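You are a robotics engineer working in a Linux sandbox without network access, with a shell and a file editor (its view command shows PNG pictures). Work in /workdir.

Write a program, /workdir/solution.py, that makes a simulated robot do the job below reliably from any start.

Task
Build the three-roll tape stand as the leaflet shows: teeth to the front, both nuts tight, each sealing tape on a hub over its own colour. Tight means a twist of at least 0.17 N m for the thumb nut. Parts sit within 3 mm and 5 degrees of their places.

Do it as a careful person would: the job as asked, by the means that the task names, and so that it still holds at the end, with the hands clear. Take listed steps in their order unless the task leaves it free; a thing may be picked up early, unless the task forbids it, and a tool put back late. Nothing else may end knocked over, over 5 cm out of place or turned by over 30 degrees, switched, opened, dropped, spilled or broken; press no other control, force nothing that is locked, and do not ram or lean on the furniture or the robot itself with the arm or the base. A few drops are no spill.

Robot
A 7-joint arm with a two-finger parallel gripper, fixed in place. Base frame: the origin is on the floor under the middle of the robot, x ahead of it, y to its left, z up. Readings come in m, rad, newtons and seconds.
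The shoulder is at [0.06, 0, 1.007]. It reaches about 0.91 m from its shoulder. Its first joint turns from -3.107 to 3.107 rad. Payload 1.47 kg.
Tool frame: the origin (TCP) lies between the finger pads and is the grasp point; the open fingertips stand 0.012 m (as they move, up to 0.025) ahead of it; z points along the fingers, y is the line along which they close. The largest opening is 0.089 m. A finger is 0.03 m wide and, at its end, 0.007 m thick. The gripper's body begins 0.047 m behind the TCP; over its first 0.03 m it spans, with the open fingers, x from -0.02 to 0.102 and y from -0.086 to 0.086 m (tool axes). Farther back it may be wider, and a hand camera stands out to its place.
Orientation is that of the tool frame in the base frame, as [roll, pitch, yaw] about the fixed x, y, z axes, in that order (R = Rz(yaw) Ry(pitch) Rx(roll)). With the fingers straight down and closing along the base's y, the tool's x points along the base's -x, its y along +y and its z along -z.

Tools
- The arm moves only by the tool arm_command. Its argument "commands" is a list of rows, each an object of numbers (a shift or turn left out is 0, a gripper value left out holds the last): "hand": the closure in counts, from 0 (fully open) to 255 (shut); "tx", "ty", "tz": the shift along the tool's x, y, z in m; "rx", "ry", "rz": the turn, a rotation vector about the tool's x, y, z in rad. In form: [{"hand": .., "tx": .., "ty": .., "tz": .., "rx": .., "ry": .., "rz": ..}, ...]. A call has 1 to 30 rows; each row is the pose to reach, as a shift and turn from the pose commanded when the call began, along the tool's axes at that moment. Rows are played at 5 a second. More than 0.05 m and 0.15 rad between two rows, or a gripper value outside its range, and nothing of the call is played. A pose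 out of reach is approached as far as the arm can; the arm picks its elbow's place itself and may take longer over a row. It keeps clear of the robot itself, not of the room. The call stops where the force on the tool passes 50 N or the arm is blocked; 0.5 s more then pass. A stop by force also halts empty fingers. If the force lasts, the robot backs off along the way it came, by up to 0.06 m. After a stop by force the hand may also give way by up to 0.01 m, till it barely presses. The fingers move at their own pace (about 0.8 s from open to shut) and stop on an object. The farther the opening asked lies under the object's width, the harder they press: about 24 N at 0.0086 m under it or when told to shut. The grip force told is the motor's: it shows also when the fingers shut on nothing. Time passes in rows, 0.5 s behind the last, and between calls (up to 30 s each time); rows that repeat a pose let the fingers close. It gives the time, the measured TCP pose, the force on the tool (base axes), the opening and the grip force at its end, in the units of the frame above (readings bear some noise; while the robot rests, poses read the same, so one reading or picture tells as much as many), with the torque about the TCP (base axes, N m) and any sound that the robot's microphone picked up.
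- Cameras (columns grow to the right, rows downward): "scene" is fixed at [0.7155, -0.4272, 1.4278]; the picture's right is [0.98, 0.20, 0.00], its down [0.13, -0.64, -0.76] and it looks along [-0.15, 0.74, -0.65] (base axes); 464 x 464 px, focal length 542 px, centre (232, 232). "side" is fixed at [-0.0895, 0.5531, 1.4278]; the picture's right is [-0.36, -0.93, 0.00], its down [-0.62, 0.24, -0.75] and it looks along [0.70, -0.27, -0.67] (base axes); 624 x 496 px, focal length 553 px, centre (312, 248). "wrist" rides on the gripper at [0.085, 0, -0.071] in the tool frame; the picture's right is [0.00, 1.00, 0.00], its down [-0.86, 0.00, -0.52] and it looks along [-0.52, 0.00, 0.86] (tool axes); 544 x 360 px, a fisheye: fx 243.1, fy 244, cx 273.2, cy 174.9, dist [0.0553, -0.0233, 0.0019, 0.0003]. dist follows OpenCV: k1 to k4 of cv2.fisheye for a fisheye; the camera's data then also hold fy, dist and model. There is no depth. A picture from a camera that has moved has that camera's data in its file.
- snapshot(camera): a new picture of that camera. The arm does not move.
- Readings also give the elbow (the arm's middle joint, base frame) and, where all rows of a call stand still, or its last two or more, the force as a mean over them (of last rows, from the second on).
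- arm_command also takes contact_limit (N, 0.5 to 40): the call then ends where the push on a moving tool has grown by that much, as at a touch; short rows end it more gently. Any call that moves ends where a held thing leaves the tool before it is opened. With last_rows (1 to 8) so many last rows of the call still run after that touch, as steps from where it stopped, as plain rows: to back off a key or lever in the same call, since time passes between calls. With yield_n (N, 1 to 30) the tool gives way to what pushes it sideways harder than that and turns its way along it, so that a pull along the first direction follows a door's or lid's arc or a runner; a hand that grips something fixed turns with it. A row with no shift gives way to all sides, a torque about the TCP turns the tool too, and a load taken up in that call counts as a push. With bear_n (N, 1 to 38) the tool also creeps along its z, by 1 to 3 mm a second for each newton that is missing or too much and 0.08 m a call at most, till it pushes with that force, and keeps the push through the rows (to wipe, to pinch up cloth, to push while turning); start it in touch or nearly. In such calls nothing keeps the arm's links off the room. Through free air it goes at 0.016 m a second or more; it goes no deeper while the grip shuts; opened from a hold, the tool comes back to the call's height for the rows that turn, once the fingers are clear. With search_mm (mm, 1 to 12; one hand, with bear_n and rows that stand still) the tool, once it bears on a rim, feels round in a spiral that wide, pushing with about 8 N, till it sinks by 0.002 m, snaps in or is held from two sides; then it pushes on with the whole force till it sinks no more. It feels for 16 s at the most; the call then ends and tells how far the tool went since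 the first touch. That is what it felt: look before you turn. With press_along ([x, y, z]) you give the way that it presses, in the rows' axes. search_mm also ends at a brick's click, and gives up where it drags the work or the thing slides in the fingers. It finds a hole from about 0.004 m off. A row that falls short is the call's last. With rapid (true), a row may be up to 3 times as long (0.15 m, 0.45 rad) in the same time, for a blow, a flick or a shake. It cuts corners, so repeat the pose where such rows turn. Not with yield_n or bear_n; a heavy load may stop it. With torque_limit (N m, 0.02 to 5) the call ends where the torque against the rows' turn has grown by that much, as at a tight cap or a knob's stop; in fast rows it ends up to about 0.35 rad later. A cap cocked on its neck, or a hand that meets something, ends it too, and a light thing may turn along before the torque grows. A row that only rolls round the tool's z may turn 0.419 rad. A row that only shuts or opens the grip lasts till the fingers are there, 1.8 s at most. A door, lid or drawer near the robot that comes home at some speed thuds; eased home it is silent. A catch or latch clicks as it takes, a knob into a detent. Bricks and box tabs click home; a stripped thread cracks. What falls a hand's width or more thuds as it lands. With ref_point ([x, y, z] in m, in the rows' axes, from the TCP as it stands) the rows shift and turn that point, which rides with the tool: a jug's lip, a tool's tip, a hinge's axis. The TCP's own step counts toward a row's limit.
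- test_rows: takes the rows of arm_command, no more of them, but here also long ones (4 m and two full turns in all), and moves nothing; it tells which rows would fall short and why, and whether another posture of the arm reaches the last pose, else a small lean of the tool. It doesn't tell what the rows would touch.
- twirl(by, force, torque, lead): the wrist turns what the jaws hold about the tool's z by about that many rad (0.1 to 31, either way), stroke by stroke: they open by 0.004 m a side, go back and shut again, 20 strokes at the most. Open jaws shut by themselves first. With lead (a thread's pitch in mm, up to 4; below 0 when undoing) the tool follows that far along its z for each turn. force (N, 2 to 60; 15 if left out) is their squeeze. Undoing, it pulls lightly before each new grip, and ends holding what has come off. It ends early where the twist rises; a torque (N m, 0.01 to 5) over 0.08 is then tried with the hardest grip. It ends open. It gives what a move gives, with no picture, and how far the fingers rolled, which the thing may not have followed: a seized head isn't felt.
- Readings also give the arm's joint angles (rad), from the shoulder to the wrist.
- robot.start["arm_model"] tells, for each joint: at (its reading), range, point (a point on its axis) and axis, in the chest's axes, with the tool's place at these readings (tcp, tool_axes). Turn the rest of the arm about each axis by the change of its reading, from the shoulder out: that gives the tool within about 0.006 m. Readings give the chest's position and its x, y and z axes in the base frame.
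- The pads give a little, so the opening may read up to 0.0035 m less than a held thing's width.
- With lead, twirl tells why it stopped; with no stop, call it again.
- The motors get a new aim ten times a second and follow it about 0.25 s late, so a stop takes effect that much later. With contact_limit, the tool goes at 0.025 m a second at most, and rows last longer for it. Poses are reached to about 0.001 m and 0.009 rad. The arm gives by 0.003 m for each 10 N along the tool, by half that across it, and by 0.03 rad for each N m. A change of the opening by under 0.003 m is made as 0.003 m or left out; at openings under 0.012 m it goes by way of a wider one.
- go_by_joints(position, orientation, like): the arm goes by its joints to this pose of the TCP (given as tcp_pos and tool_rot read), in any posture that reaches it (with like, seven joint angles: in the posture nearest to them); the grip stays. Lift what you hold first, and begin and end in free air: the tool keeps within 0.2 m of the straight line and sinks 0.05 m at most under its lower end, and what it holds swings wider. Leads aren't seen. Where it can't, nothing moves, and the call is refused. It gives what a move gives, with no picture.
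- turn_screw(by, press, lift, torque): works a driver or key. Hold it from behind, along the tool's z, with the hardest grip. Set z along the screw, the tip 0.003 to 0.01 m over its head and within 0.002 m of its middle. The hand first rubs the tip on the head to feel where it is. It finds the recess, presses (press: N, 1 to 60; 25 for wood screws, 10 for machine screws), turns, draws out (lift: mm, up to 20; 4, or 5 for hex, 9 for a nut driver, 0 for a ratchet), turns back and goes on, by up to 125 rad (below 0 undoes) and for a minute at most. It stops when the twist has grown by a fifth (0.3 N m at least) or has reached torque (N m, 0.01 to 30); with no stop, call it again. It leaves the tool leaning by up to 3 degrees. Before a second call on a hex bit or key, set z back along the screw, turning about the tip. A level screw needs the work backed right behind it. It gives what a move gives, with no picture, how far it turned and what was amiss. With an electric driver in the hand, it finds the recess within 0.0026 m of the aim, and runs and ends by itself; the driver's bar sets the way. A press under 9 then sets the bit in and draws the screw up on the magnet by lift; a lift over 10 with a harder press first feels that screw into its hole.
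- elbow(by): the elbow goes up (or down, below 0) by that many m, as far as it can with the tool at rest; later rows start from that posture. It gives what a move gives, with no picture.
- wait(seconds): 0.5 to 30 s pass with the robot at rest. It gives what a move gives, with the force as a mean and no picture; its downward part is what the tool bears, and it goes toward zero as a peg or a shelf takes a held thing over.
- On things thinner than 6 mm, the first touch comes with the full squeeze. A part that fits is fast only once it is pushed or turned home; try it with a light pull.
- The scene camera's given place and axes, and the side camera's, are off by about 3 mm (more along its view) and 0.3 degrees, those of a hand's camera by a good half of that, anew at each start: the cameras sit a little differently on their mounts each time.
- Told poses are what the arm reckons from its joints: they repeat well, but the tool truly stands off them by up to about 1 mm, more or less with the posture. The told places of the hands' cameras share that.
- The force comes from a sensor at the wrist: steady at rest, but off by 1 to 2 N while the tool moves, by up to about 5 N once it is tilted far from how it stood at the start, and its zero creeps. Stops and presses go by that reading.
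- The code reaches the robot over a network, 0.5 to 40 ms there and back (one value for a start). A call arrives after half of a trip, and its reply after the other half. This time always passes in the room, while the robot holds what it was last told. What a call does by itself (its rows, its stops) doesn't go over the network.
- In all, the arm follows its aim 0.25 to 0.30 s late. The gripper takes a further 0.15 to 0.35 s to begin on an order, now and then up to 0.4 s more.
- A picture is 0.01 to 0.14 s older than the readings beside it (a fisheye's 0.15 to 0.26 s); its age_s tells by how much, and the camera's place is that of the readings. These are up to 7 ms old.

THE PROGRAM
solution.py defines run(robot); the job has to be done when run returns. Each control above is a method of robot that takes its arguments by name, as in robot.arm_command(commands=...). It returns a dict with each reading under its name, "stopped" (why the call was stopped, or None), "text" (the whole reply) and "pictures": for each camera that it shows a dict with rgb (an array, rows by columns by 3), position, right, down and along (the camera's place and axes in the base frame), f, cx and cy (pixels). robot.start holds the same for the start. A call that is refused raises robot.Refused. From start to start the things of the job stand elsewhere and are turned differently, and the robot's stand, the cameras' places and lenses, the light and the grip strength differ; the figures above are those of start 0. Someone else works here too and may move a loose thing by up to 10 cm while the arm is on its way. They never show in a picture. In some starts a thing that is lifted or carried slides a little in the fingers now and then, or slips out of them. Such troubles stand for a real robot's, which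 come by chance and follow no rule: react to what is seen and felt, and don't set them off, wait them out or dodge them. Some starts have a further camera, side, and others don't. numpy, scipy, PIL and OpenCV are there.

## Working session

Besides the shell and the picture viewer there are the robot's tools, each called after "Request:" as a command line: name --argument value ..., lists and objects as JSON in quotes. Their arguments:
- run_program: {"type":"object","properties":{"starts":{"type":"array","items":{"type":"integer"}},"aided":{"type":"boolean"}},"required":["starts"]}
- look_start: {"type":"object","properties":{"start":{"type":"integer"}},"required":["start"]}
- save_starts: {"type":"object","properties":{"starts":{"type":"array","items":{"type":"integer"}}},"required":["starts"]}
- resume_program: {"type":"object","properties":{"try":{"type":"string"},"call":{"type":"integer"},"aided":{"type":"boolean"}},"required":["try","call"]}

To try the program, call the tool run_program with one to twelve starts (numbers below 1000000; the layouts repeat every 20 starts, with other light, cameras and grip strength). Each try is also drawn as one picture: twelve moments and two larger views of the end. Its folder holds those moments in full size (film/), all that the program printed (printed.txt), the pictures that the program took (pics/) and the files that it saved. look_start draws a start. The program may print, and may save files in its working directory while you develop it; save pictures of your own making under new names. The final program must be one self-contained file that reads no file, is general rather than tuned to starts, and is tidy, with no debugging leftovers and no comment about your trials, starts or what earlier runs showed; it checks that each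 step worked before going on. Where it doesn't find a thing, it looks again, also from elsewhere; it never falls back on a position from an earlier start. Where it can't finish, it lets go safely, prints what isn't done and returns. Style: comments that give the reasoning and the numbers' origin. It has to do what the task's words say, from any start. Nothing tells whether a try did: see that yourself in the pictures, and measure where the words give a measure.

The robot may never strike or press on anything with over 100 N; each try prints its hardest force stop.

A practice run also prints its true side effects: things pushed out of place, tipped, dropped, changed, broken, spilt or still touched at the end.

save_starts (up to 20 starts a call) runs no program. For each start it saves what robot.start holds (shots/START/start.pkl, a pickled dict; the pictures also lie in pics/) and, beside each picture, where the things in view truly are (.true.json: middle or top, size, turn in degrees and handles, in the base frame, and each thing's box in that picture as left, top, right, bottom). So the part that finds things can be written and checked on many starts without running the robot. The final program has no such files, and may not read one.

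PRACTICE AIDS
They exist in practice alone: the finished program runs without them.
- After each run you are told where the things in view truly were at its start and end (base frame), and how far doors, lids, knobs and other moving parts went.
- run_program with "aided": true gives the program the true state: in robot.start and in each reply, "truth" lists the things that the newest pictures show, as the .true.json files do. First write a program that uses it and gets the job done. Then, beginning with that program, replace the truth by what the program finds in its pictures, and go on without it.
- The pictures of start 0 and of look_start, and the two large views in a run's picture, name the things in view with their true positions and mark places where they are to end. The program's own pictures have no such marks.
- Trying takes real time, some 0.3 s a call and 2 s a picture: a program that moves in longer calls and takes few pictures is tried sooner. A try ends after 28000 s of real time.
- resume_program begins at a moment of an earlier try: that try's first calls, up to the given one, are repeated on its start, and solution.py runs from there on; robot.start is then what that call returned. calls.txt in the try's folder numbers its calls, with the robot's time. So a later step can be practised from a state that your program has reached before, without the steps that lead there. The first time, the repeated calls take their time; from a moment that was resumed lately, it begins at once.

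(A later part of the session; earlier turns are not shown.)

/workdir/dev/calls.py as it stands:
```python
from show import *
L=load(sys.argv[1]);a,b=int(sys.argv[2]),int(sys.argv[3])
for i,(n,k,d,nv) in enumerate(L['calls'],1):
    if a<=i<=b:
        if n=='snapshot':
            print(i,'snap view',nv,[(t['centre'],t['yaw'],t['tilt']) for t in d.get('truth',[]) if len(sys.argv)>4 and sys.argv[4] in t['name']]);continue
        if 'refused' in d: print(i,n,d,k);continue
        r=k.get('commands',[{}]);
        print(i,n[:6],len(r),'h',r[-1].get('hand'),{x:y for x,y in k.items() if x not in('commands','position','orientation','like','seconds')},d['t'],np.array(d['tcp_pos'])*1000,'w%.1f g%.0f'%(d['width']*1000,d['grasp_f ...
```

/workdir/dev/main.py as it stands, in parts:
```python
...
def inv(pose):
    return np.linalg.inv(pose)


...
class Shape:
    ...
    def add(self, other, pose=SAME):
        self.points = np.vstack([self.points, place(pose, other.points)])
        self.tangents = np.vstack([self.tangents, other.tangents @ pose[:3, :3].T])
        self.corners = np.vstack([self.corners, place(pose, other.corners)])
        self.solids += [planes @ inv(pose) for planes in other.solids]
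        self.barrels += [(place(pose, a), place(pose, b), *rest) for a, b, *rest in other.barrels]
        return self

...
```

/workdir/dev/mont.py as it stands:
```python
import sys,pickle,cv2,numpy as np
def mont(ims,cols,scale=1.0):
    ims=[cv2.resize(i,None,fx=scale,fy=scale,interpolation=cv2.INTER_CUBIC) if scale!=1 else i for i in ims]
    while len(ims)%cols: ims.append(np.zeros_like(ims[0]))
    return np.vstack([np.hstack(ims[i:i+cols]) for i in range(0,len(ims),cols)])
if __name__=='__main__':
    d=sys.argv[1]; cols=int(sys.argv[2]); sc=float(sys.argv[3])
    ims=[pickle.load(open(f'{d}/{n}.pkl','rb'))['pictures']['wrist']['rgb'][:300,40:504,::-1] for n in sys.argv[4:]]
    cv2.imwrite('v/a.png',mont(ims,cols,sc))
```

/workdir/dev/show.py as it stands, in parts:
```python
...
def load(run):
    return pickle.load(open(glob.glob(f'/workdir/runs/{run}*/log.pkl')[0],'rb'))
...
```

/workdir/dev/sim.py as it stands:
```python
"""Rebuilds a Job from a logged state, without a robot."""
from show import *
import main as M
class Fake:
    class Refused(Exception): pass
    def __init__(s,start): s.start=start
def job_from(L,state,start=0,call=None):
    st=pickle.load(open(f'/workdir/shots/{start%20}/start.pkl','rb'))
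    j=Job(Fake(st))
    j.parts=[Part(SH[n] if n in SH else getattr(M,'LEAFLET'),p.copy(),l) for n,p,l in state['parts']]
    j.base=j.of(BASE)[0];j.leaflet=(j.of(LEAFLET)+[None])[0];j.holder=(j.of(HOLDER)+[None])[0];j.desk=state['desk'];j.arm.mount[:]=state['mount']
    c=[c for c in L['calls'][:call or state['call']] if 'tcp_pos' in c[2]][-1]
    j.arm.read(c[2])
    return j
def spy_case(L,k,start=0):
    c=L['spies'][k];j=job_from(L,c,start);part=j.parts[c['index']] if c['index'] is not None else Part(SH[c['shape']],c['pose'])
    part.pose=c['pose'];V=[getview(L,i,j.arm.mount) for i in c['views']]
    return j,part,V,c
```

View /workdir/v/a.png

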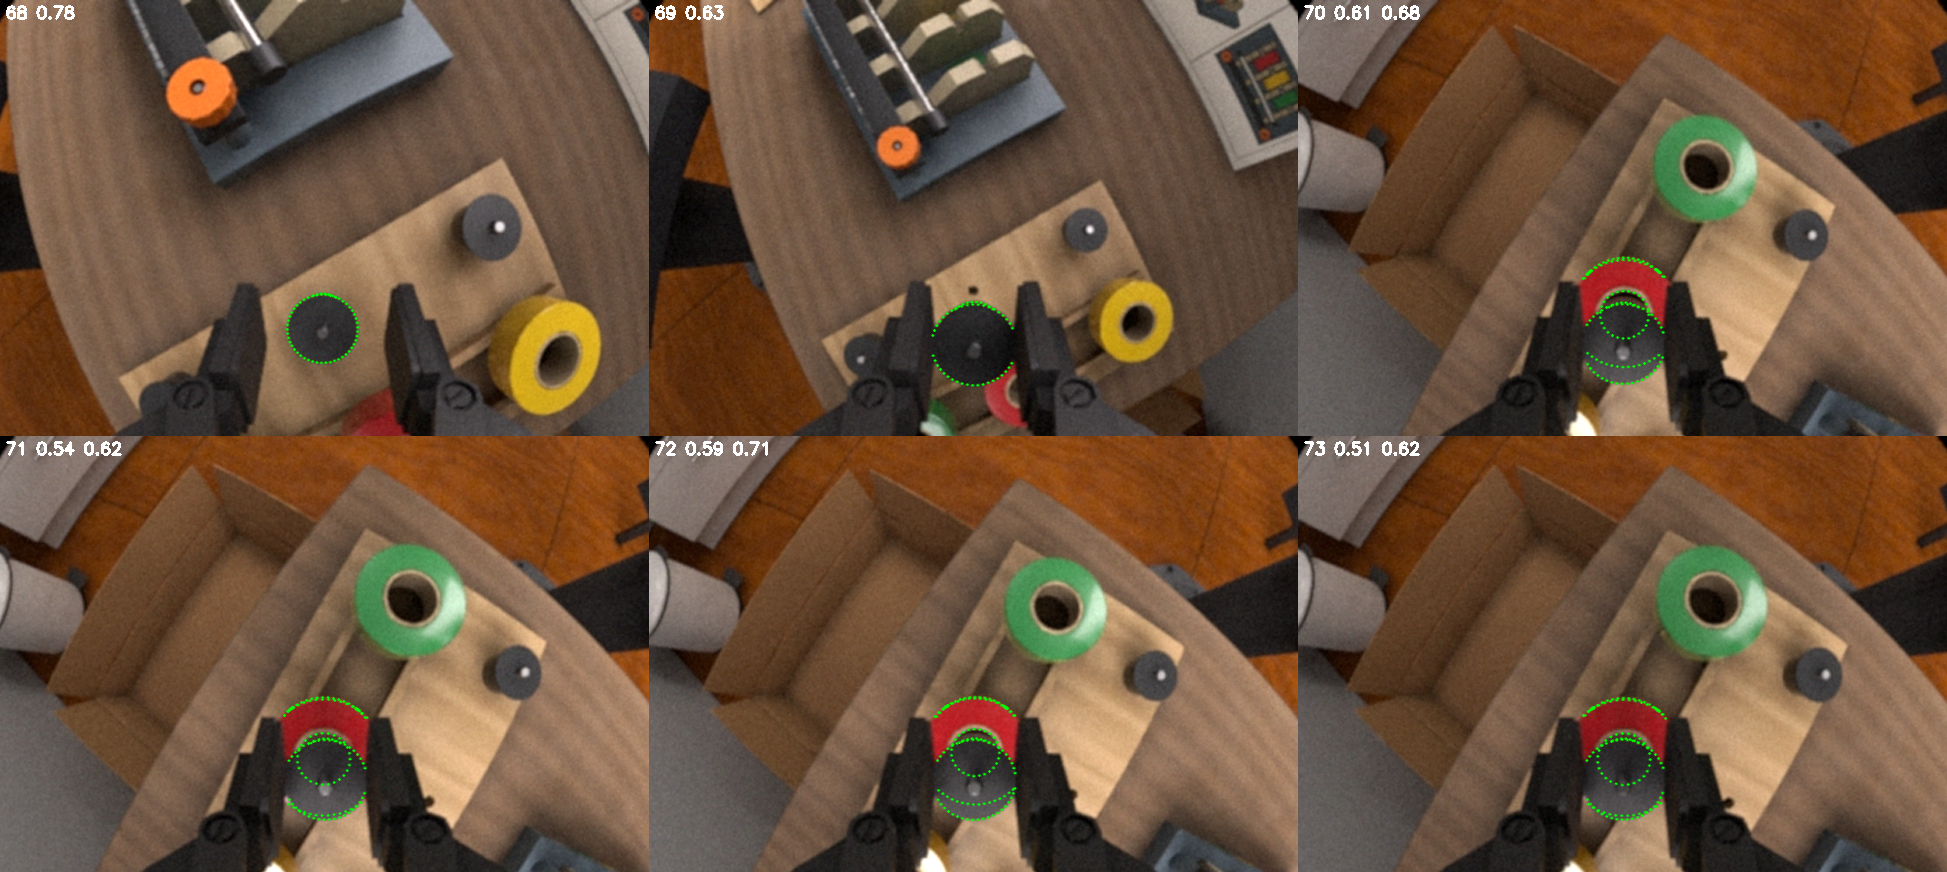

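```bash
cd /workdir/runs && grep -h "held roll hub" 0[23]*/log.txt | grep err | sed -E 's/.*err \[([^]]*)\] tilt ([0-9]+).*/\1 \2/' | awk '{gsub(/\./,"",$0); print}' | awk '{z=$3; t=$4; Z[z+0]++; T[t]++} END{for(k in Z) print "z",k,Z[k]; for(k in T) print "tilt",k,T[k]}' | sort -k1,1 -k2n | tr '\n' ';'; echo; for f in 0[123]*/log.txt; do awk -v f=$f '/held /{h=$0} /offer False/{sub(/.*held /,"",h); split(h,a,"["); print f,a[1]}' $f; done | sort | uniq -c; grep -l "held roll hub.*tilt [3-9]" 0[123]*/log.txt | while read f; do echo $f; grep "held roll hub.*tilt [3-9]" $f | head -3 | cut -c1-140; done
```

```text
tilt 0 164;tilt 1 120;tilt 2 8;tilt 3 3;tilt 5 4;tilt 6 4;tilt 7 4;tilt 46 1;tilt 80 1;tilt 81 87;tilt 82 34;tilt 83 1;tilt 84 1;tilt 85 1;tilt 86 1;tilt 155 1;tilt 156 2;tilt 180 1;z -4 4;z -3 5;z -2 10;z -1 165;z 0 193;z 1 57;z 2 2;z 3 2;
     56 020_start33/log.txt thumb nut 
      1 021_start24/log.txt tape on its hub 
      1 029_start54/log.txt roll hub 
      1 030_start61/log.txt tape on its hub 
      4 030_start70/log.txt roll hub 
022_start30/log.txt
[523 v87 549s]   held roll hub [ 0.2  0.3 -0.1 -0.2 37.7 -0. ] 0.56 w30.2 err [ 0.  0. -1.] tilt 3 
029_start50/log.txt
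[809 v127 878s]   held roll hub [-0.4  0.7 -0.5 -0.6  2.6  0.3] 0.58 w24.4 err [ 1. -1. -3.] tilt 85 
[847 v133 907s]   held roll hub [-0.2 -0.1 -0.3  0.2  2.5 -0.5] 0.64 w30.9 err [ 1. -0. -0.] tilt 81 
[852 v134 909s]   held roll hub [-0.1  0.2 -0.3 -0.   5.9 -0.3] 0.66 w30.9 err [ 1. -1. -0.] tilt 81 
029_start54/log.txt
[581 v94 685s]   held roll hub [-0.2  0.2 -0.2 -0.1 -2.1 -0.2] 0.78 w30.8 err [1. 1. 0.] tilt 46 
[587 v95 687s]   held roll hub [-0.  -0.2  0.2  0.1  0.3 -0. ] 0.74 w30.8 err [-1.  1.  1.] tilt 5 
[591 v96 689s]   held roll hub [ 0.1  0.2  0.1 -0.1  0.8  0. ] 0.77 w30.8 err [-1.  1. -0.] tilt 5 
029_start55/log.txt
[1008 v157 1006s]   held roll hub [-0.2  0.  -0.2 -2.2 -0.4  1.8] 0.57 w24.9 err [-1. -0.  3.] tilt 84 
[1045 v163 1028s]   held roll hub [-0.6 -0.8 -0.8  0.9 -5.6  1.4] 0.78 w30.8 err [0. 0. 1.] tilt 80 
[1052 v164 1031s]   held roll hub [-0.1  0.1 -0.1 -0.2 -0.1  0.1] 0.52 w30.8 err [-1. -0. -0.] tilt 3 
029_start57/log.txt
[757 v116 824s]   held roll hub [ 0.1 -0.3 -0.1  0.7  0.2 -0.4] 0.59 w24.4 err [-0.  0.  2.] tilt 86 
[796 v122 848s]   held roll hub [-0.3 -0.2 -0.3  0.  -2.7  0.4] 0.55 w30.4 err [-1.  0. -2.] tilt 82 
[801 v123 851s]   held roll hub [-0.3  0.7 -0.2  0.1 -1.8 -3. ] 0.57 w30.4 err [-0. -0. -2.] tilt 82 
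030_start63/log.txt
[628 v99 793s]   held roll hub [-0.3 -0.3 -0.2  0.   1.8 -0.1] 0.71 w30.7 err [-0. -0. -0.] tilt 82 
030_start70/log.txt
[438 v70 741s]   held roll hub [ -0.8  -1.    2.3   0.6 -19.1   0.4] 0.61 w30.4 err [ 1.  2. -4.] tilt 5 SLID
[442 v71 742s]   held roll hub [-0.   0.1 -0.1 -0.  -2.2 -0. ] 0.54 w30.4 err [ 1.  2. -3.] tilt 6 
[451 v72 747s]   held roll hub [ 0.2 -0.4  0.2  0.1  1.7  0.1] 0.59 w30.4 err [ 1.  2. -3.] tilt 6 
```

```bash
cd /workdir/dev && sed -n '/^\[4[89][0-9] /,/^\[650 /p' /workdir/runs/030_start63/log.txt | grep -vE "refit.*[0-9] $" | cut -c1-200 | head -40; python3 calls.py 030_start63 503 520 | cut -c1-220
```

```text
[483 v76 711s]   held tape on its hub [ 0.8  0.5  0.5  0.4 -0.2  1. ] 0.60 w57.7 err [-0. -0. -0.] tilt 91 
[487 v77 713s]   held tape on its hub [-0.  -0.2 -0.3 -1.5 -4.  -2.6] 0.61 w57.7 err [-1. -0. -1.] tilt 91 
[490 v77 716s]   feel left 8.9 calls 2 [-1.   0.4 -2.7]
[490 v77 716s]   offer True [-7.4 -0.7 -0.6 -1.7  2.2 -0.1]
[495 v78 718s]   stays tape on its hub 1 0.50/0.62 [  1   0  -1 -14 -28   0] err [ 0. -1.  0.] tilt 90
[495 v78 718s] ADVANCE ['fitting a roll of tape'] []
[496 v78 719s] choose roll hub ('cost 0.0 w31 lean 30/30 room 11.9', [520.0, -424.0, 766.0], [0.0, 0.0, 1.0])
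[506 v80 723s]   feel left 0.2 calls 1 [-0.6  0.3 -2.1]
[512 v81 727s]   held roll hub [-0.   0.7 -0.2 -0.3 -2.7 -0.2] 0.73 w30.4 err [-0. -1. -1.] tilt 0 
REFUSED go_by_joints it found no way there; nothing moved {'position': [0.5205329682377836, -0.4242567397484551, 0.8938316963155651], 'like': [-0.5800627848338231, 0.9424380259760117, 0.0, 0.867403449
NEWKEY 514 arm_command out of reach, approached as far as the arm can row 10 (row 10: the arm is stretched; short by 0.006 m and 0.14 rad)
NEWKEY 516 arm_command out of reach, approached as far as the arm can row 1 (row 1: the arm is stretched; short by 0.004 m and 0.07 rad)
Trying again: the arm fell short
[517 v81 729s] ADVANCE ['fitting a roll of tape'] []
[521 v81 734s]   feel left 14.3 calls 3 [-0.9  0.4 -1.1]
[541 v84 743s]   stays sealing tape 3 0.83/0.83 [ 0  0  0 -1  3  0] err [ 0.  0. -1.] tilt 0
[541 v84 743s]   stays sealing tape 3 0.83/0.83 [ 0  0  0 -1  3  0] err [ 0.  0. -1.] tilt 0
[541 v84 743s] tape is sealing tape [ 520. -424.  766.] [0. 0. 1.]
[555 v87 750s]   stays sealing tape 3 0.76/0.76 [0 0 0 2 1 0] err [ 0.  0. -1.] tilt 0
[555 v87 750s]   stays roll hub 3 0.65/0.66 [0 0 0 6 6 0] err [ 1. -1. -0.] tilt 0
[555 v87 750s] ADVANCE ['fitting a roll of tape'] []
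[556 v87 751s] choose roll hub ('cost 0.0 w31 lean 30/30 room 8.3', [520.0, -424.0, 766.0], [0.0, 0.0, 1.0])
[564 v89 755s]   feel left 0.6 calls 1 [-0.8  0.1 -2.3]
[570 v90 757s]   held roll hub [ 0.2  0.2 -0.  -0.1 -0.8 -0.1] 0.76 w30.4 err [ 1. -0. -1.] tilt 0 
REFUSED go_by_joints it found no way there; nothing moved {'position': [0.5208173392499983, -0.42463991191305567, 0.8938206497572506], 'like': [-0.5785475473047326, 0.9540861357861337, 0.0, 0.84829031
NEWKEY 572 arm_command out of reach, approached as far as the arm can row 5 (row 5: the arm is stretched; short by 0.002 m and 0.087 rad)
NEWKEY 574 arm_command out of reach, approached as far as the arm can row 1 (row 1: the arm is stretched; short by 0.003 m and 0.07 rad)
Trying again: the arm fell short
[575 v90 759s] ADVANCE ['fitting a roll of tape'] []
[579 v90 764s]   feel left 16.4 calls 3 [-1.1  0.2 -1.1]
[599 v93 773s]   stays sealing tape 3 0.77/0.78 [ 0 -2  0 -3  3  0] err [ 0.  1. -1.] tilt 0
[599 v93 773s]   stays sealing tape 3 0.77/0.78 [ 0 -2  0 -3  3  0] err [ 0.  1. -1.] tilt 0
[599 v93 773s] tape is sealing tape [ 520. -424.  766.] [0. 0. 1.]
[613 v96 780s]   stays sealing tape 3 0.77/0.78 [ 0 -2  0  1  7  0] err [ 0.  1. -1.] tilt 0
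[613 v96 781s]   GONE roll hub 3 0.02/0.07 [ 2 -2 -1  9 13  0] err [ 10. -21.   8.] tilt 82
[613 v96 785s] spy 6 r 160 roll hub [ 504. -364.  757.] up [-0.99, -0.0, 0.14] 0.63 err [-0. -0. -1.] tilt 82
[613 v96 785s] ADVANCE ['fitting a roll of tape'] []
[614 v96 786s] choose roll hub ('cost 1.0 w31 lean -22/60 room 0.7', [520.0, -424.0, 766.0], [0.0, 0.0, 1.0])
[622 v98 790s]   feel left 0.4 calls 1 [-1.1  0.2 -1. ]
[628 v99 793s]   held roll hub [-0.3 -0.3 -0.2  0.   1.8 -0.1] 0.71 w30.7 err [-0. -0. -0.] tilt 82 
503 arm_co 3 h None {} 1000.5 [ 515.2 -350.8  813.4] w45.0 g0 [-0.6, 0.2, -2.0]   {}
504 wait 1 h None {} 1001.5 [ 515.1 -350.8  813.5] w45.0 g0 [-0.6, 0.2, -2.0]   {}
505 snap view 80 []
506 arm_co 11 h None {'contact_limit': 6} 1004.4 [ 515.1 -350.7  785.6] w45.0 g0 [-0.6, 0.3, -2.1]   {}
507 arm_co 1 h 255 {} 1006.1 [ 515.1 -350.7  785.8] w30.4 g24 [-0.7, 0.1, -1.4]   {}
508 arm_co 4 h None {} 1007.5 [ 515.1 -350.8  800.5] w30.4 g24 [-0.7, 0.2, -2.2]   {}
509 arm_co 5 h None {} 1009.1 [ 514.9 -351.1  893.7] w30.4 g24 [-0.7, 0.3, -2.1]   {}
510 wait 1 h None {} 1010.1 [ 515.  -350.9  893.6] w30.4 g24 [-0.6, 0.4, -2.2]   {}
511 snap view 81 []
512 wait 1 h None {} 1011.2 [ 515.  -350.9  893.6] w30.4 g24 [-0.8, 0.4, -2.1]   {}
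513 go_by_joints {'refused': 'it found no way there; nothing moved'} {'position': [0.5205329682377836, -0.4242567397484551, 0.8938316963155651], 'like': [-0.5800627848338231, 0.9424380259760117, 0.0, 0.8674034497308334, 
514 arm_co 25 h None {} 1013.9 [ 515.  -376.   893.1] w30.4 g24 [-0.3, 0.4, -1.7]   {}
515 go_by_ 1 h None {} 1014.8 [ 515.3 -375.9  893.3] w30.4 g24 [-0.7, 0.3, -2.1] [-0.8, 1.2, 0.1, 0.4, 0.1, 2.0, -2.7]  {}
516 arm_co 17 h None {} 1015.5 [ 514.  -376.1  892.9] w30.4 g24 [-0.4, 0.3, -2.1]   {}
517 go_by_ 1 h None {} 1016.4 [ 514.1 -376.1  892.9] w30.4 g24 [-0.5, 0.2, -2.0] [-0.8, 1.2, 0.1, 0.4, 0.1, 2.0, -2.7]  {}
518 wait 1 h None {} 1017.4 [ 514.  -376.1  892.9] w30.4 g24 [-0.5, 0.2, -2.0]   {}
519 arm_co 30 h None {'contact_limit': 4.0} 1024.6 [ 513.8 -376.1  805.2] w30.4 g24 [-0.6, 0.5, -2.1]   {}
520 arm_co 10 h None {'contact_limit': 4.0} 1026.4 [ 513.4 -376.1  793.1] w30.4 g24 [-0.2, 0.5, -1.3]  stopped in row 6: the force on the tool changed by {}
```

```bash
cd /workdir/dev && cat > t24.py <<'EOF'
from sim import *
import glob
from scipy.spatial.transform import Rotation as Ro
ok=[];no=[]
for f in sorted(glob.glob('/workdir/runs/03*/log.pkl')+glob.glob('/workdir/runs/029*/log.pkl')):
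    L=pickle.load(open(f,'rb'));cur=None
    for n,c in enumerate(L['calls']):
        if c[0]=='go_by_joints' and cur is not None:
            j0=np.array(cur['joint angles']);j1=np.array(c[1]['like']);R0=Ro.from_euler('xyz',cur['tool_rot']);R1=Ro.from_euler('xyz',c[1]['orientation'])
            e=(f.split('/')[3],n,j0,j1,np.array(cur['tcp_pos']),np.array(c[1]['position']),(R0.inv()*R1).magnitude(),np.array(c[2].get('joint angles',j1)))
            (no if 'refused' in c[2] else ok).append(e)
        if 'tcp_pos' in c[2]: cur=c[2]
pickle.dump((ok,no),open('/tmp/gbj.pkl','wb'))
print(len(ok),len(no))
seen=set()
for e in no:
    k=(e[0],tuple(e[5].round(2)))
    if k in seen: continue
    seen.add(k)
    print(e[0],e[1],e[2],e[3]-e[2],'d %.0f rot %.2f'%(1000*np.linalg.norm(e[5]-e[4]),e[6]))
EOF
python3 t24.py | cut -c1-170 | head -70
```

```text
5620 83
029_start51 631 [-0.84  0.36  0.07  2.43 -0.3  -0.68 -0.98] [ 0.01 -0.16  0.1  -0.32 -2.63  0.78  2.5 ] d 27 rot 0.29
029_start51 633 [-0.55  0.26 -0.07  2.5   0.05 -0.55 -1.39] [-0.4  -0.1   0.31 -0.28 -2.07  0.6   1.7 ] d 27 rot 0.31
029_start52 730 [ 0.03  0.29  0.03  2.39 -0.54 -0.44 -0.49] [ 0.18 -0.16 -0.01 -0.07 -0.65  0.52  0.27] d 67 rot 0.60
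029_start52 812 [-0.3  -0.03  0.17  2.49 -1.8  -0.31  0.33] [ 0.6  -0.16 -0.16  0.27  1.99  0.27 -1.88] d 33 rot 0.25
029_start52 814 [-0.26  0.01  0.49  2.25 -3.   -0.27  1.57] [ 0.53 -0.19 -0.48  0.45  2.44  0.35 -2.63] d 32 rot 0.24
029_start52 816 [ 1.67  0.22 -1.44  2.22 -2.68 -0.36  1.17] [-1.29 -0.37  1.45  0.41  2.    0.59 -2.24] d 32 rot 0.23
029_start52 818 [ 1.68  0.36 -1.37  2.13 -2.7  -0.46  1.13] [-1.18 -0.48  1.38  0.41  2.02  0.83 -2.32] d 32 rot 0.23
029_start52 820 [ 1.68  0.49 -1.31  2.03 -2.68 -0.58  1.01] [-1.07 -0.55  1.32  0.42  2.03  1.09 -2.36] d 32 rot 0.23
029_start52 909 [ 0.14 -0.84  0.07  2.73  0.07  0.89 -0.62] [-0.58 -0.02  0.01 -0.01  0.03 -0.18  0.54] d 201 rot 1.12
029_start52 1480 [-0.76 -0.65  0.06  2.61  0.07  0.59 -0.05] [ 0.43 -0.17  0.    0.09  0.02  0.08 -0.02] d 174 rot 0.44
029_start53 2 [ 0.2  -1.32  0.    2.74  0.04  1.44 -1.02] [-0.7   0.2  -0.    0.01  0.1  -0.33  0.21] d 169 rot 0.96
029_start53 265 [ 1.27  0.06 -0.44  2.42 -2.14  0.33  2.48] [-0.02  0.17 -0.03  0.24  2.21 -0.91 -2.4 ] d 41 rot 0.26
029_start53 267 [ 1.09  0.13 -0.36  2.27 -2.89  0.13  2.96] [-0.21  0.16 -0.11  0.21  2.08 -0.71 -2.52] d 41 rot 0.26
029_start53 269 [-0.72  0.64  1.24  2.27 -2.31  0.17  1.52] [ 1.38 -0.17 -1.71 -0.16  0.82 -0.93 -0.67] d 41 rot 0.24
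029_start53 783 [ 0.22  0.49 -0.02  2.15 -0.34 -0.42 -0.14] [-0.01 -0.06  0.02 -0.29 -1.76  0.37  1.68] d 31 rot 0.15
029_start53 862 [ 0.09  0.21 -0.07  2.56 -0.39 -0.5  -0.19] [ 0.03 -0.1   0.07 -0.16 -0.58  0.49  0.52] d 51 rot 0.27
029_start53 935 [ 0.44  0.14  0.05  2.59  0.43 -0.41 -0.18] [ 0.08 -0.04 -0.05 -0.23  0.39  0.55 -0.73] d 62 rot 0.50
029_start56 502 [ 0.4   0.13 -0.06  2.57  0.19 -0.3  -0.06] [-0.12 -0.08  0.09 -0.08 -0.57  0.34  0.7 ] d 40 rot 0.24
029_start56 624 [ 0.41  0.35 -0.06  2.4   0.1  -0.46 -0.03] [-0.14 -0.07  0.04 -0.28 -1.98  0.52  2.02] d 24 rot 0.18
029_start56 739 [ 0.09  0.18  0.07  2.56 -0.39 -0.42  0.34] [ 0.25 -0.13 -0.05 -0.12 -0.4   0.52  0.89] d 75 rot 0.40
029_start57 2 [ 0.17 -1.25 -0.01  2.81  0.02  1.3  -1.05] [-0.64  0.19  0.01 -0.04  0.1  -0.28  0.28] d 161 rot 0.95
029_start57 841 [ 0.48  0.09 -0.11  2.39  0.98  0.06 -1.81] [-0.47  0.14  0.11 -0.1  -2.23 -0.32  2.22] d 31 rot 0.31
029_start57 843 [ 0.37  0.2   0.    2.22  1.66  0.   -2.21] [-0.24  0.09 -0.    0.18 -1.93 -0.4   2.02] d 32 rot 0.31
029_start57 845 [ 0.52  0.29 -0.22  2.05  2.35  0.03 -2.63] [-0.3   0.1   0.22  0.3  -2.24 -0.57  2.42] d 31 rot 0.30
029_start57 847 [ 0.87  0.42 -0.66  1.99  2.69  0.14 -2.59] [-0.59  0.1   0.66  0.24 -2.29 -0.82  2.42] d 31 rot 0.30
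029_start57 1269 [ 0.08  0.26 -0.01  2.48 -0.32 -0.42  0.23] [ 0.14 -0.07  0.01 -0.21 -0.6   0.57  1.04] d 64 rot 0.40
029_start58 481 [-0.69  0.22 -0.01  2.52  0.32 -0.43 -0.22] [ 0.1  -0.19 -0.02 -0.05  0.57  0.53 -0.92] d 69 rot 0.53
030_start60 630 [-0.05  0.38  0.03  2.3  -0.44 -0.45 -0.34] [ 0.07 -0.05  0.   -0.33 -1.77  0.41  1.66] d 37 rot 0.22
030_start62 650 [ 0.28  0.5  -0.07  2.37 -0.15 -0.8   0.13] [ 0.1  -0.18  0.01 -0.3  -2.48  1.09  2.8 ] d 34 rot 0.26
030_start62 652 [ 0.56  0.47 -0.1   2.33  0.4  -0.68  0.06] [-0.14 -0.14  0.05 -0.28 -2.34  0.97  2.43] d 34 rot 0.26
030_start63 232 [-0.2  -0.34 -0.07  2.77  0.    0.26  0.29] [-0.38  0.39  0.07  0.   -0.47 -0.75 -0.08] d 88 rot 0.45
030_start63 512 [-0.86  0.57  0.02  1.51  0.49  1.31 -2.14] [ 0.28  0.38 -0.02 -0.64 -0.91  0.35  4.38] d 74 rot 2.38
030_start64 245 [ 0.78  0.3  -0.02  2.06 -2.37  0.07  2.36] [-0.14  0.05 -0.04  0.24  1.54 -0.46 -1.88] d 28 rot 0.27
030_start64 247 [ 0.15  0.44  0.59  1.91 -2.98 -0.1   2.57] [ 0.3   0.1  -0.65 -0.02  1.24 -0.51 -1.45] d 28 rot 0.26
030_start64 646 [ 0.37  0.26 -0.01  2.42  0.1  -0.36  0.43] [-0.11 -0.04  0.03 -0.24 -1.65  0.43  1.88] d 30 rot 0.32
030_start65 2 [ 0.15 -1.4  -0.01  2.82  0.05  1.44 -1.07] [-0.69  0.27  0.01 -0.04  0.12 -0.35  0.22] d 166 rot 0.95
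030_start69 571 [ 0.16  0.7   0.01  1.27  0.41  1.5  -2.28] [ 0.24  0.16 -0.01 -0.26 -0.85  0.09  4.5 ] d 73 rot 2.18
030_start70 549 [-0.09 -0.27  0.02  2.43  0.07  0.73 -1.02] [-0.29 -0.59  0.01  0.3  -0.04 -0.03  0.99] d 165 rot 1.26
030_start70 1370 [-0.82 -0.65  0.12  2.61  0.13  0.6  -0.1 ] [ 0.43 -0.16 -0.    0.09  0.03  0.08 -0.02] d 173 rot 0.43
030_start71 629 [-0.76 -0.03  0.03  2.82  0.02 -0.5  -1.62] [-0.01 -0.09 -0.07 -0.29 -1.93  0.54  1.61] d 31 rot 0.29
030_start71 631 [-0.78 -0.04  0.43  2.65  1.18 -0.37 -2.7 ] [ 0.15 -0.13 -0.47 -0.02 -2.27  0.56  1.74] d 32 rot 0.30
```

```bash
cd /workdir/dev && cat > t25.py <<'EOF'
from sim import *
ok,no=pickle.load(open('/tmp/gbj.pkl','rb'))
print('big j7',[(e[0][4:],e[1],(e[3]-e[2])[[4,6]].round(1).tolist(),(e[7]-e[3])[[4,6]].round(1).tolist()) for e in ok if abs(e[3]-e[2]).max()>3.0][:30])
print('off',len([e for e in ok if abs(e[7]-e[3]).max()>.4]),[(e[0][4:],e[1],e[3].round(1).tolist(),(e[7]-e[3]).round(1).tolist()) for e in ok if abs(e[7]-e[3]).max()>.4][:8])
st=pickle.load(open('/workdir/shots/0/start.pkl','rb'));print(st['arm_model']['range'])
import collections
print(collections.Counter([int(abs(e[3]-e[2]).max()*2)/2 for e in ok]))
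EOF
python3 t25.py; sed -n '/^\[[0-9][0-9] /p;/^\[1[0-9][0-9] /p;/^\[2[0-3][0-9] /p' /workdir/runs/030_start65/log.txt | tail -n +28 | cut -c1-150 | head -50; python3 show.py 030_start65 3 1.3 3 16 21 17 18 19
```

```text
big j7 [('start50', 29, [-0.3, 4.3], [0.0, -0.0]), ('start50', 43, [-0.2, 4.3], [0.0, -0.0]), ('start50', 310, [-0.2, 4.0], [0.0, -0.0]), ('start50', 324, [-0.0, -3.9], [-0.0, 0.0]), ('start50', 615, [-0.8, 4.2], [-0.0, 0.0]), ('start50', 694, [-0.3, 4.3], [0.0, -0.0]), ('start50', 709, [-0.2, 3.3], [0.0, -0.0]), ('start50', 751, [-0.3, 4.3], [0.0, -0.0]), ('start50', 774, [0.0, 4.6], [0.0, -0.0]), ('start51', 30, [-0.3, 4.3], [0.0, -0.0]), ('start51', 523, [-0.3, 4.7], [0.0, -0.0]), ('start51', 675, [-0.5, 3.7], [0.0, -0.0]), ('start51', 689, [-0.3, 4.3], [0.0, -0.0]), ('start51', 704, [-0.3, 4.3], [0.0, -0.0]), ('start51', 744, [-0.3, 4.6], [-0.0, 0.0]), ('start51', 758, [-0.3, 4.3], [0.0, -0.0]), ('start51', 816, [-0.3, 4.3], [0.0, -0.0]), ('start51', 830, [-0.3, 4.3], [-0.0, 0.0]), ('start51', 844, [-0.2, 4.2], [-0.0, 0.0]), ('start51', 859, [-0.3, 4.2], [0.0, -0.0]), ('start51', 874, [-0.3, 4.2], [0.0, -0.0]), ('start51', 889, [-0.3, 4.2], [0.0, -0.0]), ('start51', 904, [-0.3, 4.3], [0.0, -0.0]), ('start51', 919, [-0.3, 4.3], [0.0, -0.0]), ('start51', 934, [-0.3, 4.3], [0.0, -0.0]), ('start51', 949, [-0.3, 4.3], [0.0, -0.0]), ('start51', 964, [-0.3, 4.3], [0.0, -0.0]), ('start51', 979, [-0.3, 4.3], [0.0, -0.0]), ('start51', 994, [-0.3, 4.3], [0.0, -0.0]), ('start51', 1009, [-0.3, 4.2], [0.0, -0.0])]
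off 3 [('start51', 672, [-0.9, 0.4, -0.0, 1.6, 0.0, 1.4, -0.0], [-0.0, -0.3, -0.0, 0.5, 0.3, -0.5, -1.6]), ('start53', 720, [0.2, 0.6, -0.0, 1.6, -2.9, 0.0, 2.9], [-0.2, -0.0, 0.2, 0.0, 0.3, 0.1, -0.4]), ('start71', 213, [1.3, -0.0, -0.5, 2.4, -0.6, 1.3, 2.6], [-0.5, 0.0, 0.5, -0.0, 0.0, -0.0, -0.0])]
[[-3.05433, 3.05433], [-2.02458, 2.05949], [-3.05433, 3.05433], [-0.05236, 3.15905], [-3.05433, 3.05433], [-1.65806, 3.10669], [-3.05433, 3.05433]]
Counter({1.0: 1961, 0.5: 1431, 0.0: 1391, 2.0: 319, 1.5: 281, 4.0: 176, 2.5: 29, 3.0: 14, 3.5: 9, 4.5: 8, 5.5: 1})
[77 v14 348s]   best thumb nut [407. 181. 737.] up [0.0, 0.0, 1.0] 0.53 err [ 1. -2.  0.] tilt 0
[77 v14 348s] spy 5 r 400 thumb nut [407. 181. 737.] up [0.0, 0.0, 1.0] 0.53 err [ 1. -2.  0.] tilt 0
[77 v14 348s] ADVANCE ['fitting a cheek plate'] []
[78 v14 354s] choose base ('cost 0.0 w29 lean 0/0 room 18.0', [539.0, 300.0, 730.0], [0.0, 0.0, 1.0])
[82 v15 356s]   refit base [ 0.3 -0.   0.3  0.   0.   0.5] 0.78 
[84 v15 357s]   feel left 0.8 calls 1 [0.1 0.1 0.1]
[91 v16 361s]   refit base [0. 0. 0. 0. 0. 0.] 0.15 WEAK err [ 2. -1.  0.] tilt 0
[91 v16 361s] ADVANCE ['fitting a cheek plate'] ['base']
[107 v19 369s]   GONE base 3 0.14/0.16 [-2 -1  4  0  0 26] err [ 2. -1.  0.] tilt 0
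[107 v19 372s]   best base [541. 299. 730.] up [0.0, 0.0, 1.0] 0.74 err [ 2. -1.  0.] tilt 0
[107 v19 372s] spy 7 r 160 base [541. 299. 730.] up [0.0, 0.0, 1.0] 0.74 err [ 2. -1.  0.] tilt 0
[107 v19 372s] spy 6 r 160 base [541. 299. 730.] up [0.0, 0.0, 1.0] 0.74 err [ 2. -1.  0.] tilt 0
[107 v19 372s] ADVANCE ['fitting a cheek plate'] []
[108 v19 375s] choose base ('cost 0.0 w29 lean 0/0 room 17.9', [541.0, 299.0, 730.0], [0.0, 0.0, 1.0])
[112 v20 377s]   refit base [ 0.5  0.1  0.2  0.   0.  -0.9] 0.75 
[114 v20 378s]   feel left 1.0 calls 1 [0.1 0.1 0.3]
[121 v21 382s]   refit base [ 0.  0.  0.  0.  0. -0.] 0.16 WEAK err [1. 0. 0.] tilt 0
[121 v21 382s] ADVANCE ['fitting a cheek plate'] ['base']
[137 v24 390s]   GONE base 3 0.14/0.17 [-1 -2  4  0  0 20] err [1. 0. 0.] tilt 0
[137 v24 393s]   best base [540. 299. 730.] up [0.0, 0.0, 1.0] 0.71 err [ 1. -1.  0.] tilt 0
[137 v24 393s] spy 9 r 160 base [540. 299. 730.] up [0.0, 0.0, 1.0] 0.71 err [ 1. -1.  0.] tilt 0
[137 v24 393s] spy 8 r 160 base [540. 299. 730.] up [0.0, 0.0, 1.0] 0.71 err [ 1. -1.  0.] tilt 0
[137 v24 393s] ADVANCE ['fitting a cheek plate'] []
[138 v24 395s] choose base ('cost 0.0 w29 lean 0/0 room 18.1', [540.0, 299.0, 730.0], [0.0, 0.0, 1.0])
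[142 v25 398s]   refit base [ 0.4  0.2  0.2  0.   0.  -0. ] 0.77 
[144 v25 399s]   feel left 0.4 calls 1 [0.2 0.2 0. ]
[151 v26 402s]   refit base [0. 0. 0. 0. 0. 0.] 0.16 WEAK err [ 1. -1.  0.] tilt 0
[151 v26 402s] ADVANCE ['fitting a cheek plate'] ['base']
[167 v29 411s]   GONE base 3 0.15/0.18 [-1 -1  1  0  0 48] err [ 1. -1.  0.] tilt 0
[167 v29 415s]   best base [540. 299. 730.] up [0.0, 0.0, 1.0] 0.73 err [ 1. -1.  1.] tilt 0
[167 v29 415s] spy 11 r 160 base [540. 299. 730.] up [0.0, 0.0, 1.0] 0.73 err [ 1. -1.  1.] tilt 0
[167 v29 415s] spy 10 r 160 base [540. 299. 730.] up [0.0, 0.0, 1.0] 0.73 err [ 1. -1.  1.] tilt 0
[167 v29 415s] ADVANCE ['fitting a cheek plate'] []
[168 v29 416s] choose cheek plate ('cost 0.0 w12 lean 0/0 room 1.8', [486.0, 330.0, 744.0], [0.0, 0.0, 1.0])
[172 v30 418s]   refit cheek plate [ 0.1  0.2 -0.   0.   0.  -3.6] 0.71 
[175 v31 419s]   refit cheek plate [-0. -0. -0.  0.  0.  1.] 0.64 
[175 v31 419s]   refit cheek plate [ 0.  -0.  -0.   0.   0.  -0.4] 0.67 
[176 v31 420s]   feel left 0.8 calls 1 [0.3 0.  0.1]
[179 v31 422s] ADVANCE ['fitting a cheek plate'] []
[195 v34 430s]   refit plate rack [-0.2  0.1 -0.2  0.   0.   1.5] 0.45 
[195 v34 431s]   stays cheek plate 3 0.56/0.57 [ 0  0  0  3  2 -1] err [ 1.  0. -0.] tilt 0
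[195 v34 431s]   stays cheek plate 3 0.63/0.63 [-1  0  0  1  8  0] err [1. 0. 0.] tilt 0
[195 v34 431s]   stays cheek plate 3 0.61/0.61 [  1   0   0   1 -11  -4] err [ 2. -1.  0.] tilt 0
[195 v34 432s]   GONE cheek plate 3 0.06/0.16 [ -2  -1   8 -26 -29   2] err [-28.  20. 109.] tilt 0
[195 v34 475s] spy 12 r 160 cheek plate [348. 528. 758.] up [0.92, 0.03, -0.4] 0.65 err [ 2. -0.  0.] tilt 113
[195 v34 475s] ADVANCE ['fitting a cheek plate'] []
[196 v34 480s] choose cheek plate None
[196 v34 480s] choose cheek plate None
[196 v34 480s] choose cheek plate None
[196 v34 481s] choose cheek plate None
```

View /workdir/v/a.png

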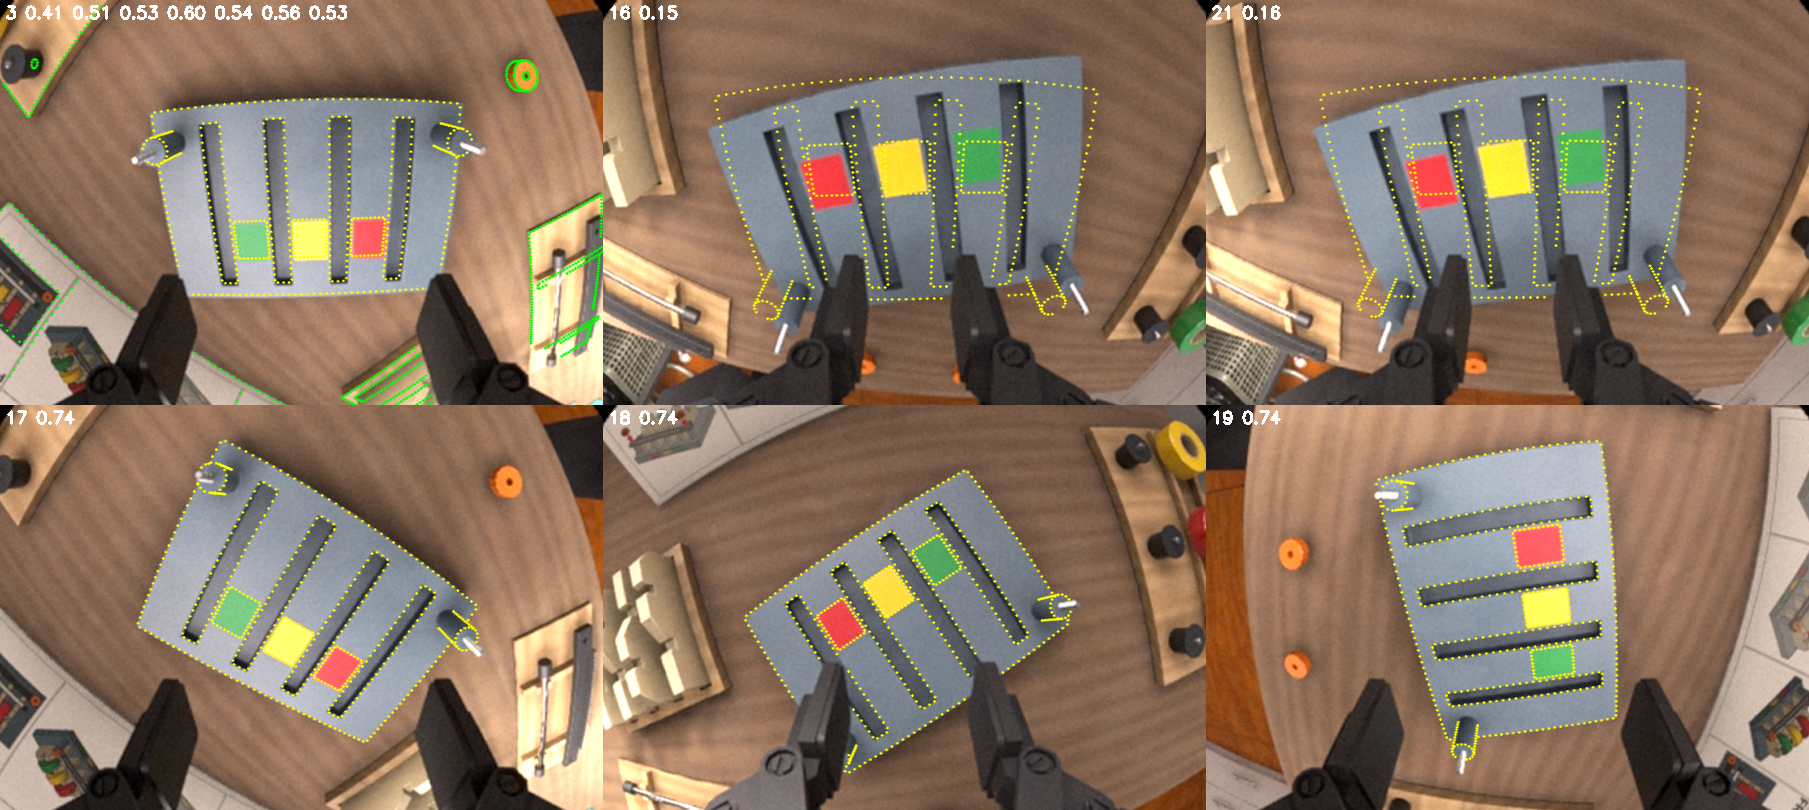

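```bash
cd /workdir/dev && grep -vE "refit.*[0-9] $|  best |  stays |  feel left [0-3]\.|  offer True|  held .*[0-9] $|REFUSED|spy [0-9]+ r .* 0\.[0-2]" /workdir/runs/030_start70/log.txt | awk '/^\[911 /{f=1} f' | cut -c1-150 | awk '{k=$0; sub(/^\[[0-9]+ v[0-9]+ [0-9]+s\]/,"",k); if (c[k]++<2) print}' | head -60
```

```text
[911 v161 1040s] ADVANCE ['fitting a roll of tape'] ['roll hub', 'roll hub', 'roll hub']
[928 v164 1049s] tape is sealing tape [592.  77. 767.] [0. 0. 1.]
Trying again: the roll hub is nowhere to be seen
[1123 v203 1196s] ADVANCE ['fitting a roll of tape'] ['roll hub', 'roll hub', 'roll hub']
[1140 v206 1205s] tape is sealing tape [592.  76. 767.] [0. 0. 1.]
[1304 v239 1320s] spy 56 r 300 roll hub [390. 338. 810.] up [-0.79, -0.0, 0.62] 0.32 err [-203.  143.   54.] tilt 0
Trying again: the roll hub is nowhere to be seen
[1351 v248 1351s] tape is sealing tape [591.  76. 767.] [0. 0. 1.]
[1515 v281 1472s] spy 69 r 300 roll hub [390. 339. 810.] up [-0.78, -0.0, 0.62] 0.36 err [-203.  144.   54.] tilt 0
[1562 v290 1500s] tape is sealing tape [592.  76. 767.] [0. 0. 1.]
[1637 v305 1548s] spy 76 r 100 roll hub [537.   9. 764.] up [-0.0, -0.0, 1.0] 0.70 err [ 58. -47.   8.] tilt 0
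[1774 v332 1640s] tape is sealing tape [591.  76. 767.] [0. 0. 1.]
[2537 v482 2230s] spy 131 r 100 roll hub [537.   9. 765.] up [-0.0, -0.0, 1.0] 0.69 err [ 58. -47.   9.] tilt 0
[2610 v497 2294s] spy 136 r 100 roll hub [651. 148. 765.] up [-0.0, -0.0, 1.0] 0.49 err [ 58. -47.   9.] tilt 0
[2610 v497 2294s] ADVANCE ['fitting a roll of tape'] ['roll hub', 'roll hub']
[2625 v500 2303s] tape is tape on its hub [592.  77. 767.] [0. 0. 1.]
[2625 v500 2303s] ADVANCE ['fitting a roll of tape'] ['roll hub']
[2626 v500 2305s] choose tape on its hub ('cost 0.6 w58 lean 60/-30 room 2.1', [410.0, 336.0, 789.0], [-1.0, 0.0, 0.0])
[2655 v505 2325s]   feel left 10.0 calls 2 [-2.7 -0.5  1.4]
[2660 v506 2327s]   GONE tape on its hub 1 0.16/0.23 [ -7   1  -1 -36  -8   0] err [3. 1. 6.] tilt 90
[2660 v506 2327s] ADVANCE ['fitting a roll of tape'] ['tape on its hub', 'roll hub']
[2677 v509 2336s]   GONE sealing tape 3 0.17/0.62 [ 7 -3 -1 31 -4  0] err [3. 1. 6.] tilt 90
[2677 v509 2340s] tape is tape on its hub [409. 334. 782.] [-1.  0.  0.]
[2677 v509 2340s] ADVANCE ['fitting a roll of tape'] ['roll hub']
[2678 v509 2342s] choose tape on its hub None
[2678 v509 2363s] choose tape on its hub None
[2685 v509 2386s] RAKE tape on its hub True [409. 334. 782.] [ -7. -18.   0.]
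[2685 v509 2386s] ADVANCE ['fitting a roll of tape'] ['tape on its hub', 'roll hub']
[2701 v512 2395s]   GONE sealing tape 3 0.14/0.26 [ -4   1  -2 -24 -50   0] err [ -6. -18.  -1.] tilt 90
[2745 v521 2437s] spy 141 r 300 sealing tape [401. 338. 824.] up [-0.78, -0.0, 0.62] 0.41 err [-7.  4. 41.] tilt 90
[2759 v524 2449s] tape is tape on its hub [409. 334. 782.] [-1. -0.  0.]
[2767 v524 2488s] RAKE tape on its hub True [409. 334. 782.] [ -4. -19.   0.]
[2814 v533 2522s] spy 145 r 300 sealing tape [397. 332. 825.] up [-0.78, -0.0, 0.62] 0.40 err [-11.  -2.  42.] tilt 90
[2828 v536 2533s] tape is tape on its hub [409. 334. 782.] [-1. -0. -0.]
[2836 v536 2578s] RAKE tape on its hub True [409. 334. 782.] [ -4. -19.   0.]
[2866 v542 2602s] spy 148 r 100 sealing tape [350. 245. 805.] up [-0.76, -0.0, 0.64] 0.38 err [-58. -89.  22.] tilt 90
[2983 v566 2692s] spy 156 r 300 sealing tape [394. 328. 825.] up [-0.79, -0.0, 0.62] 0.37 err [-14.  -6.  42.] tilt 90
Trying again: the sealing tape is nowhere to be seen
[2983 v566 2692s] ADVANCE ['fitting a roll of tape'] ['sealing tape', 'roll hub', 'roll hub']
[2998 v569 2703s] spy 157 r 160 sealing tape [312. 472. 756.] up [-0.76, -0.0, 0.65] 0.39 err [-96. 138. -27.] tilt 90
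Traceback (most recent call last):
  File "/workdir/dev/rec.py", line 108, in main
    M.run(Spy(robot,cap))
    ~~~~~^^^^^^^^^^^^^^^^
  File "/workdir/dev/main.py", line 1886, in run
    job.build()
    ~~~~~~~~~^^
  File "/workdir/dev/main.py", line 1874, in build
    if not self.advance():
           ~~~~~~~~~~~~^^
  File "/workdir/dev/rec.py", line 33, in <lambda>
    def deco(g): setattr(cls,name,lambda s,*a,**k:g(f,s,*a,**k))
                                                  ~^^^^^^^^^^^^
  File "/workdir/dev/rec.py", line 80, in _
    LOG['states'].append(state(s));say('ADVANCE',[x.name for x in s.progress()[0]][:1],[p.shape.name for p in s.parts if p.lost]);return f(s)
                                                                                                                                         ~^^^
  File "/workdir/dev/main.py", line 1855, in advance
    self.find_tape(lost)
    ~~~~~~~~~~~~~~^^^^^^
  File "/workdir/dev/rec.py", line 33, in <lambda>
```

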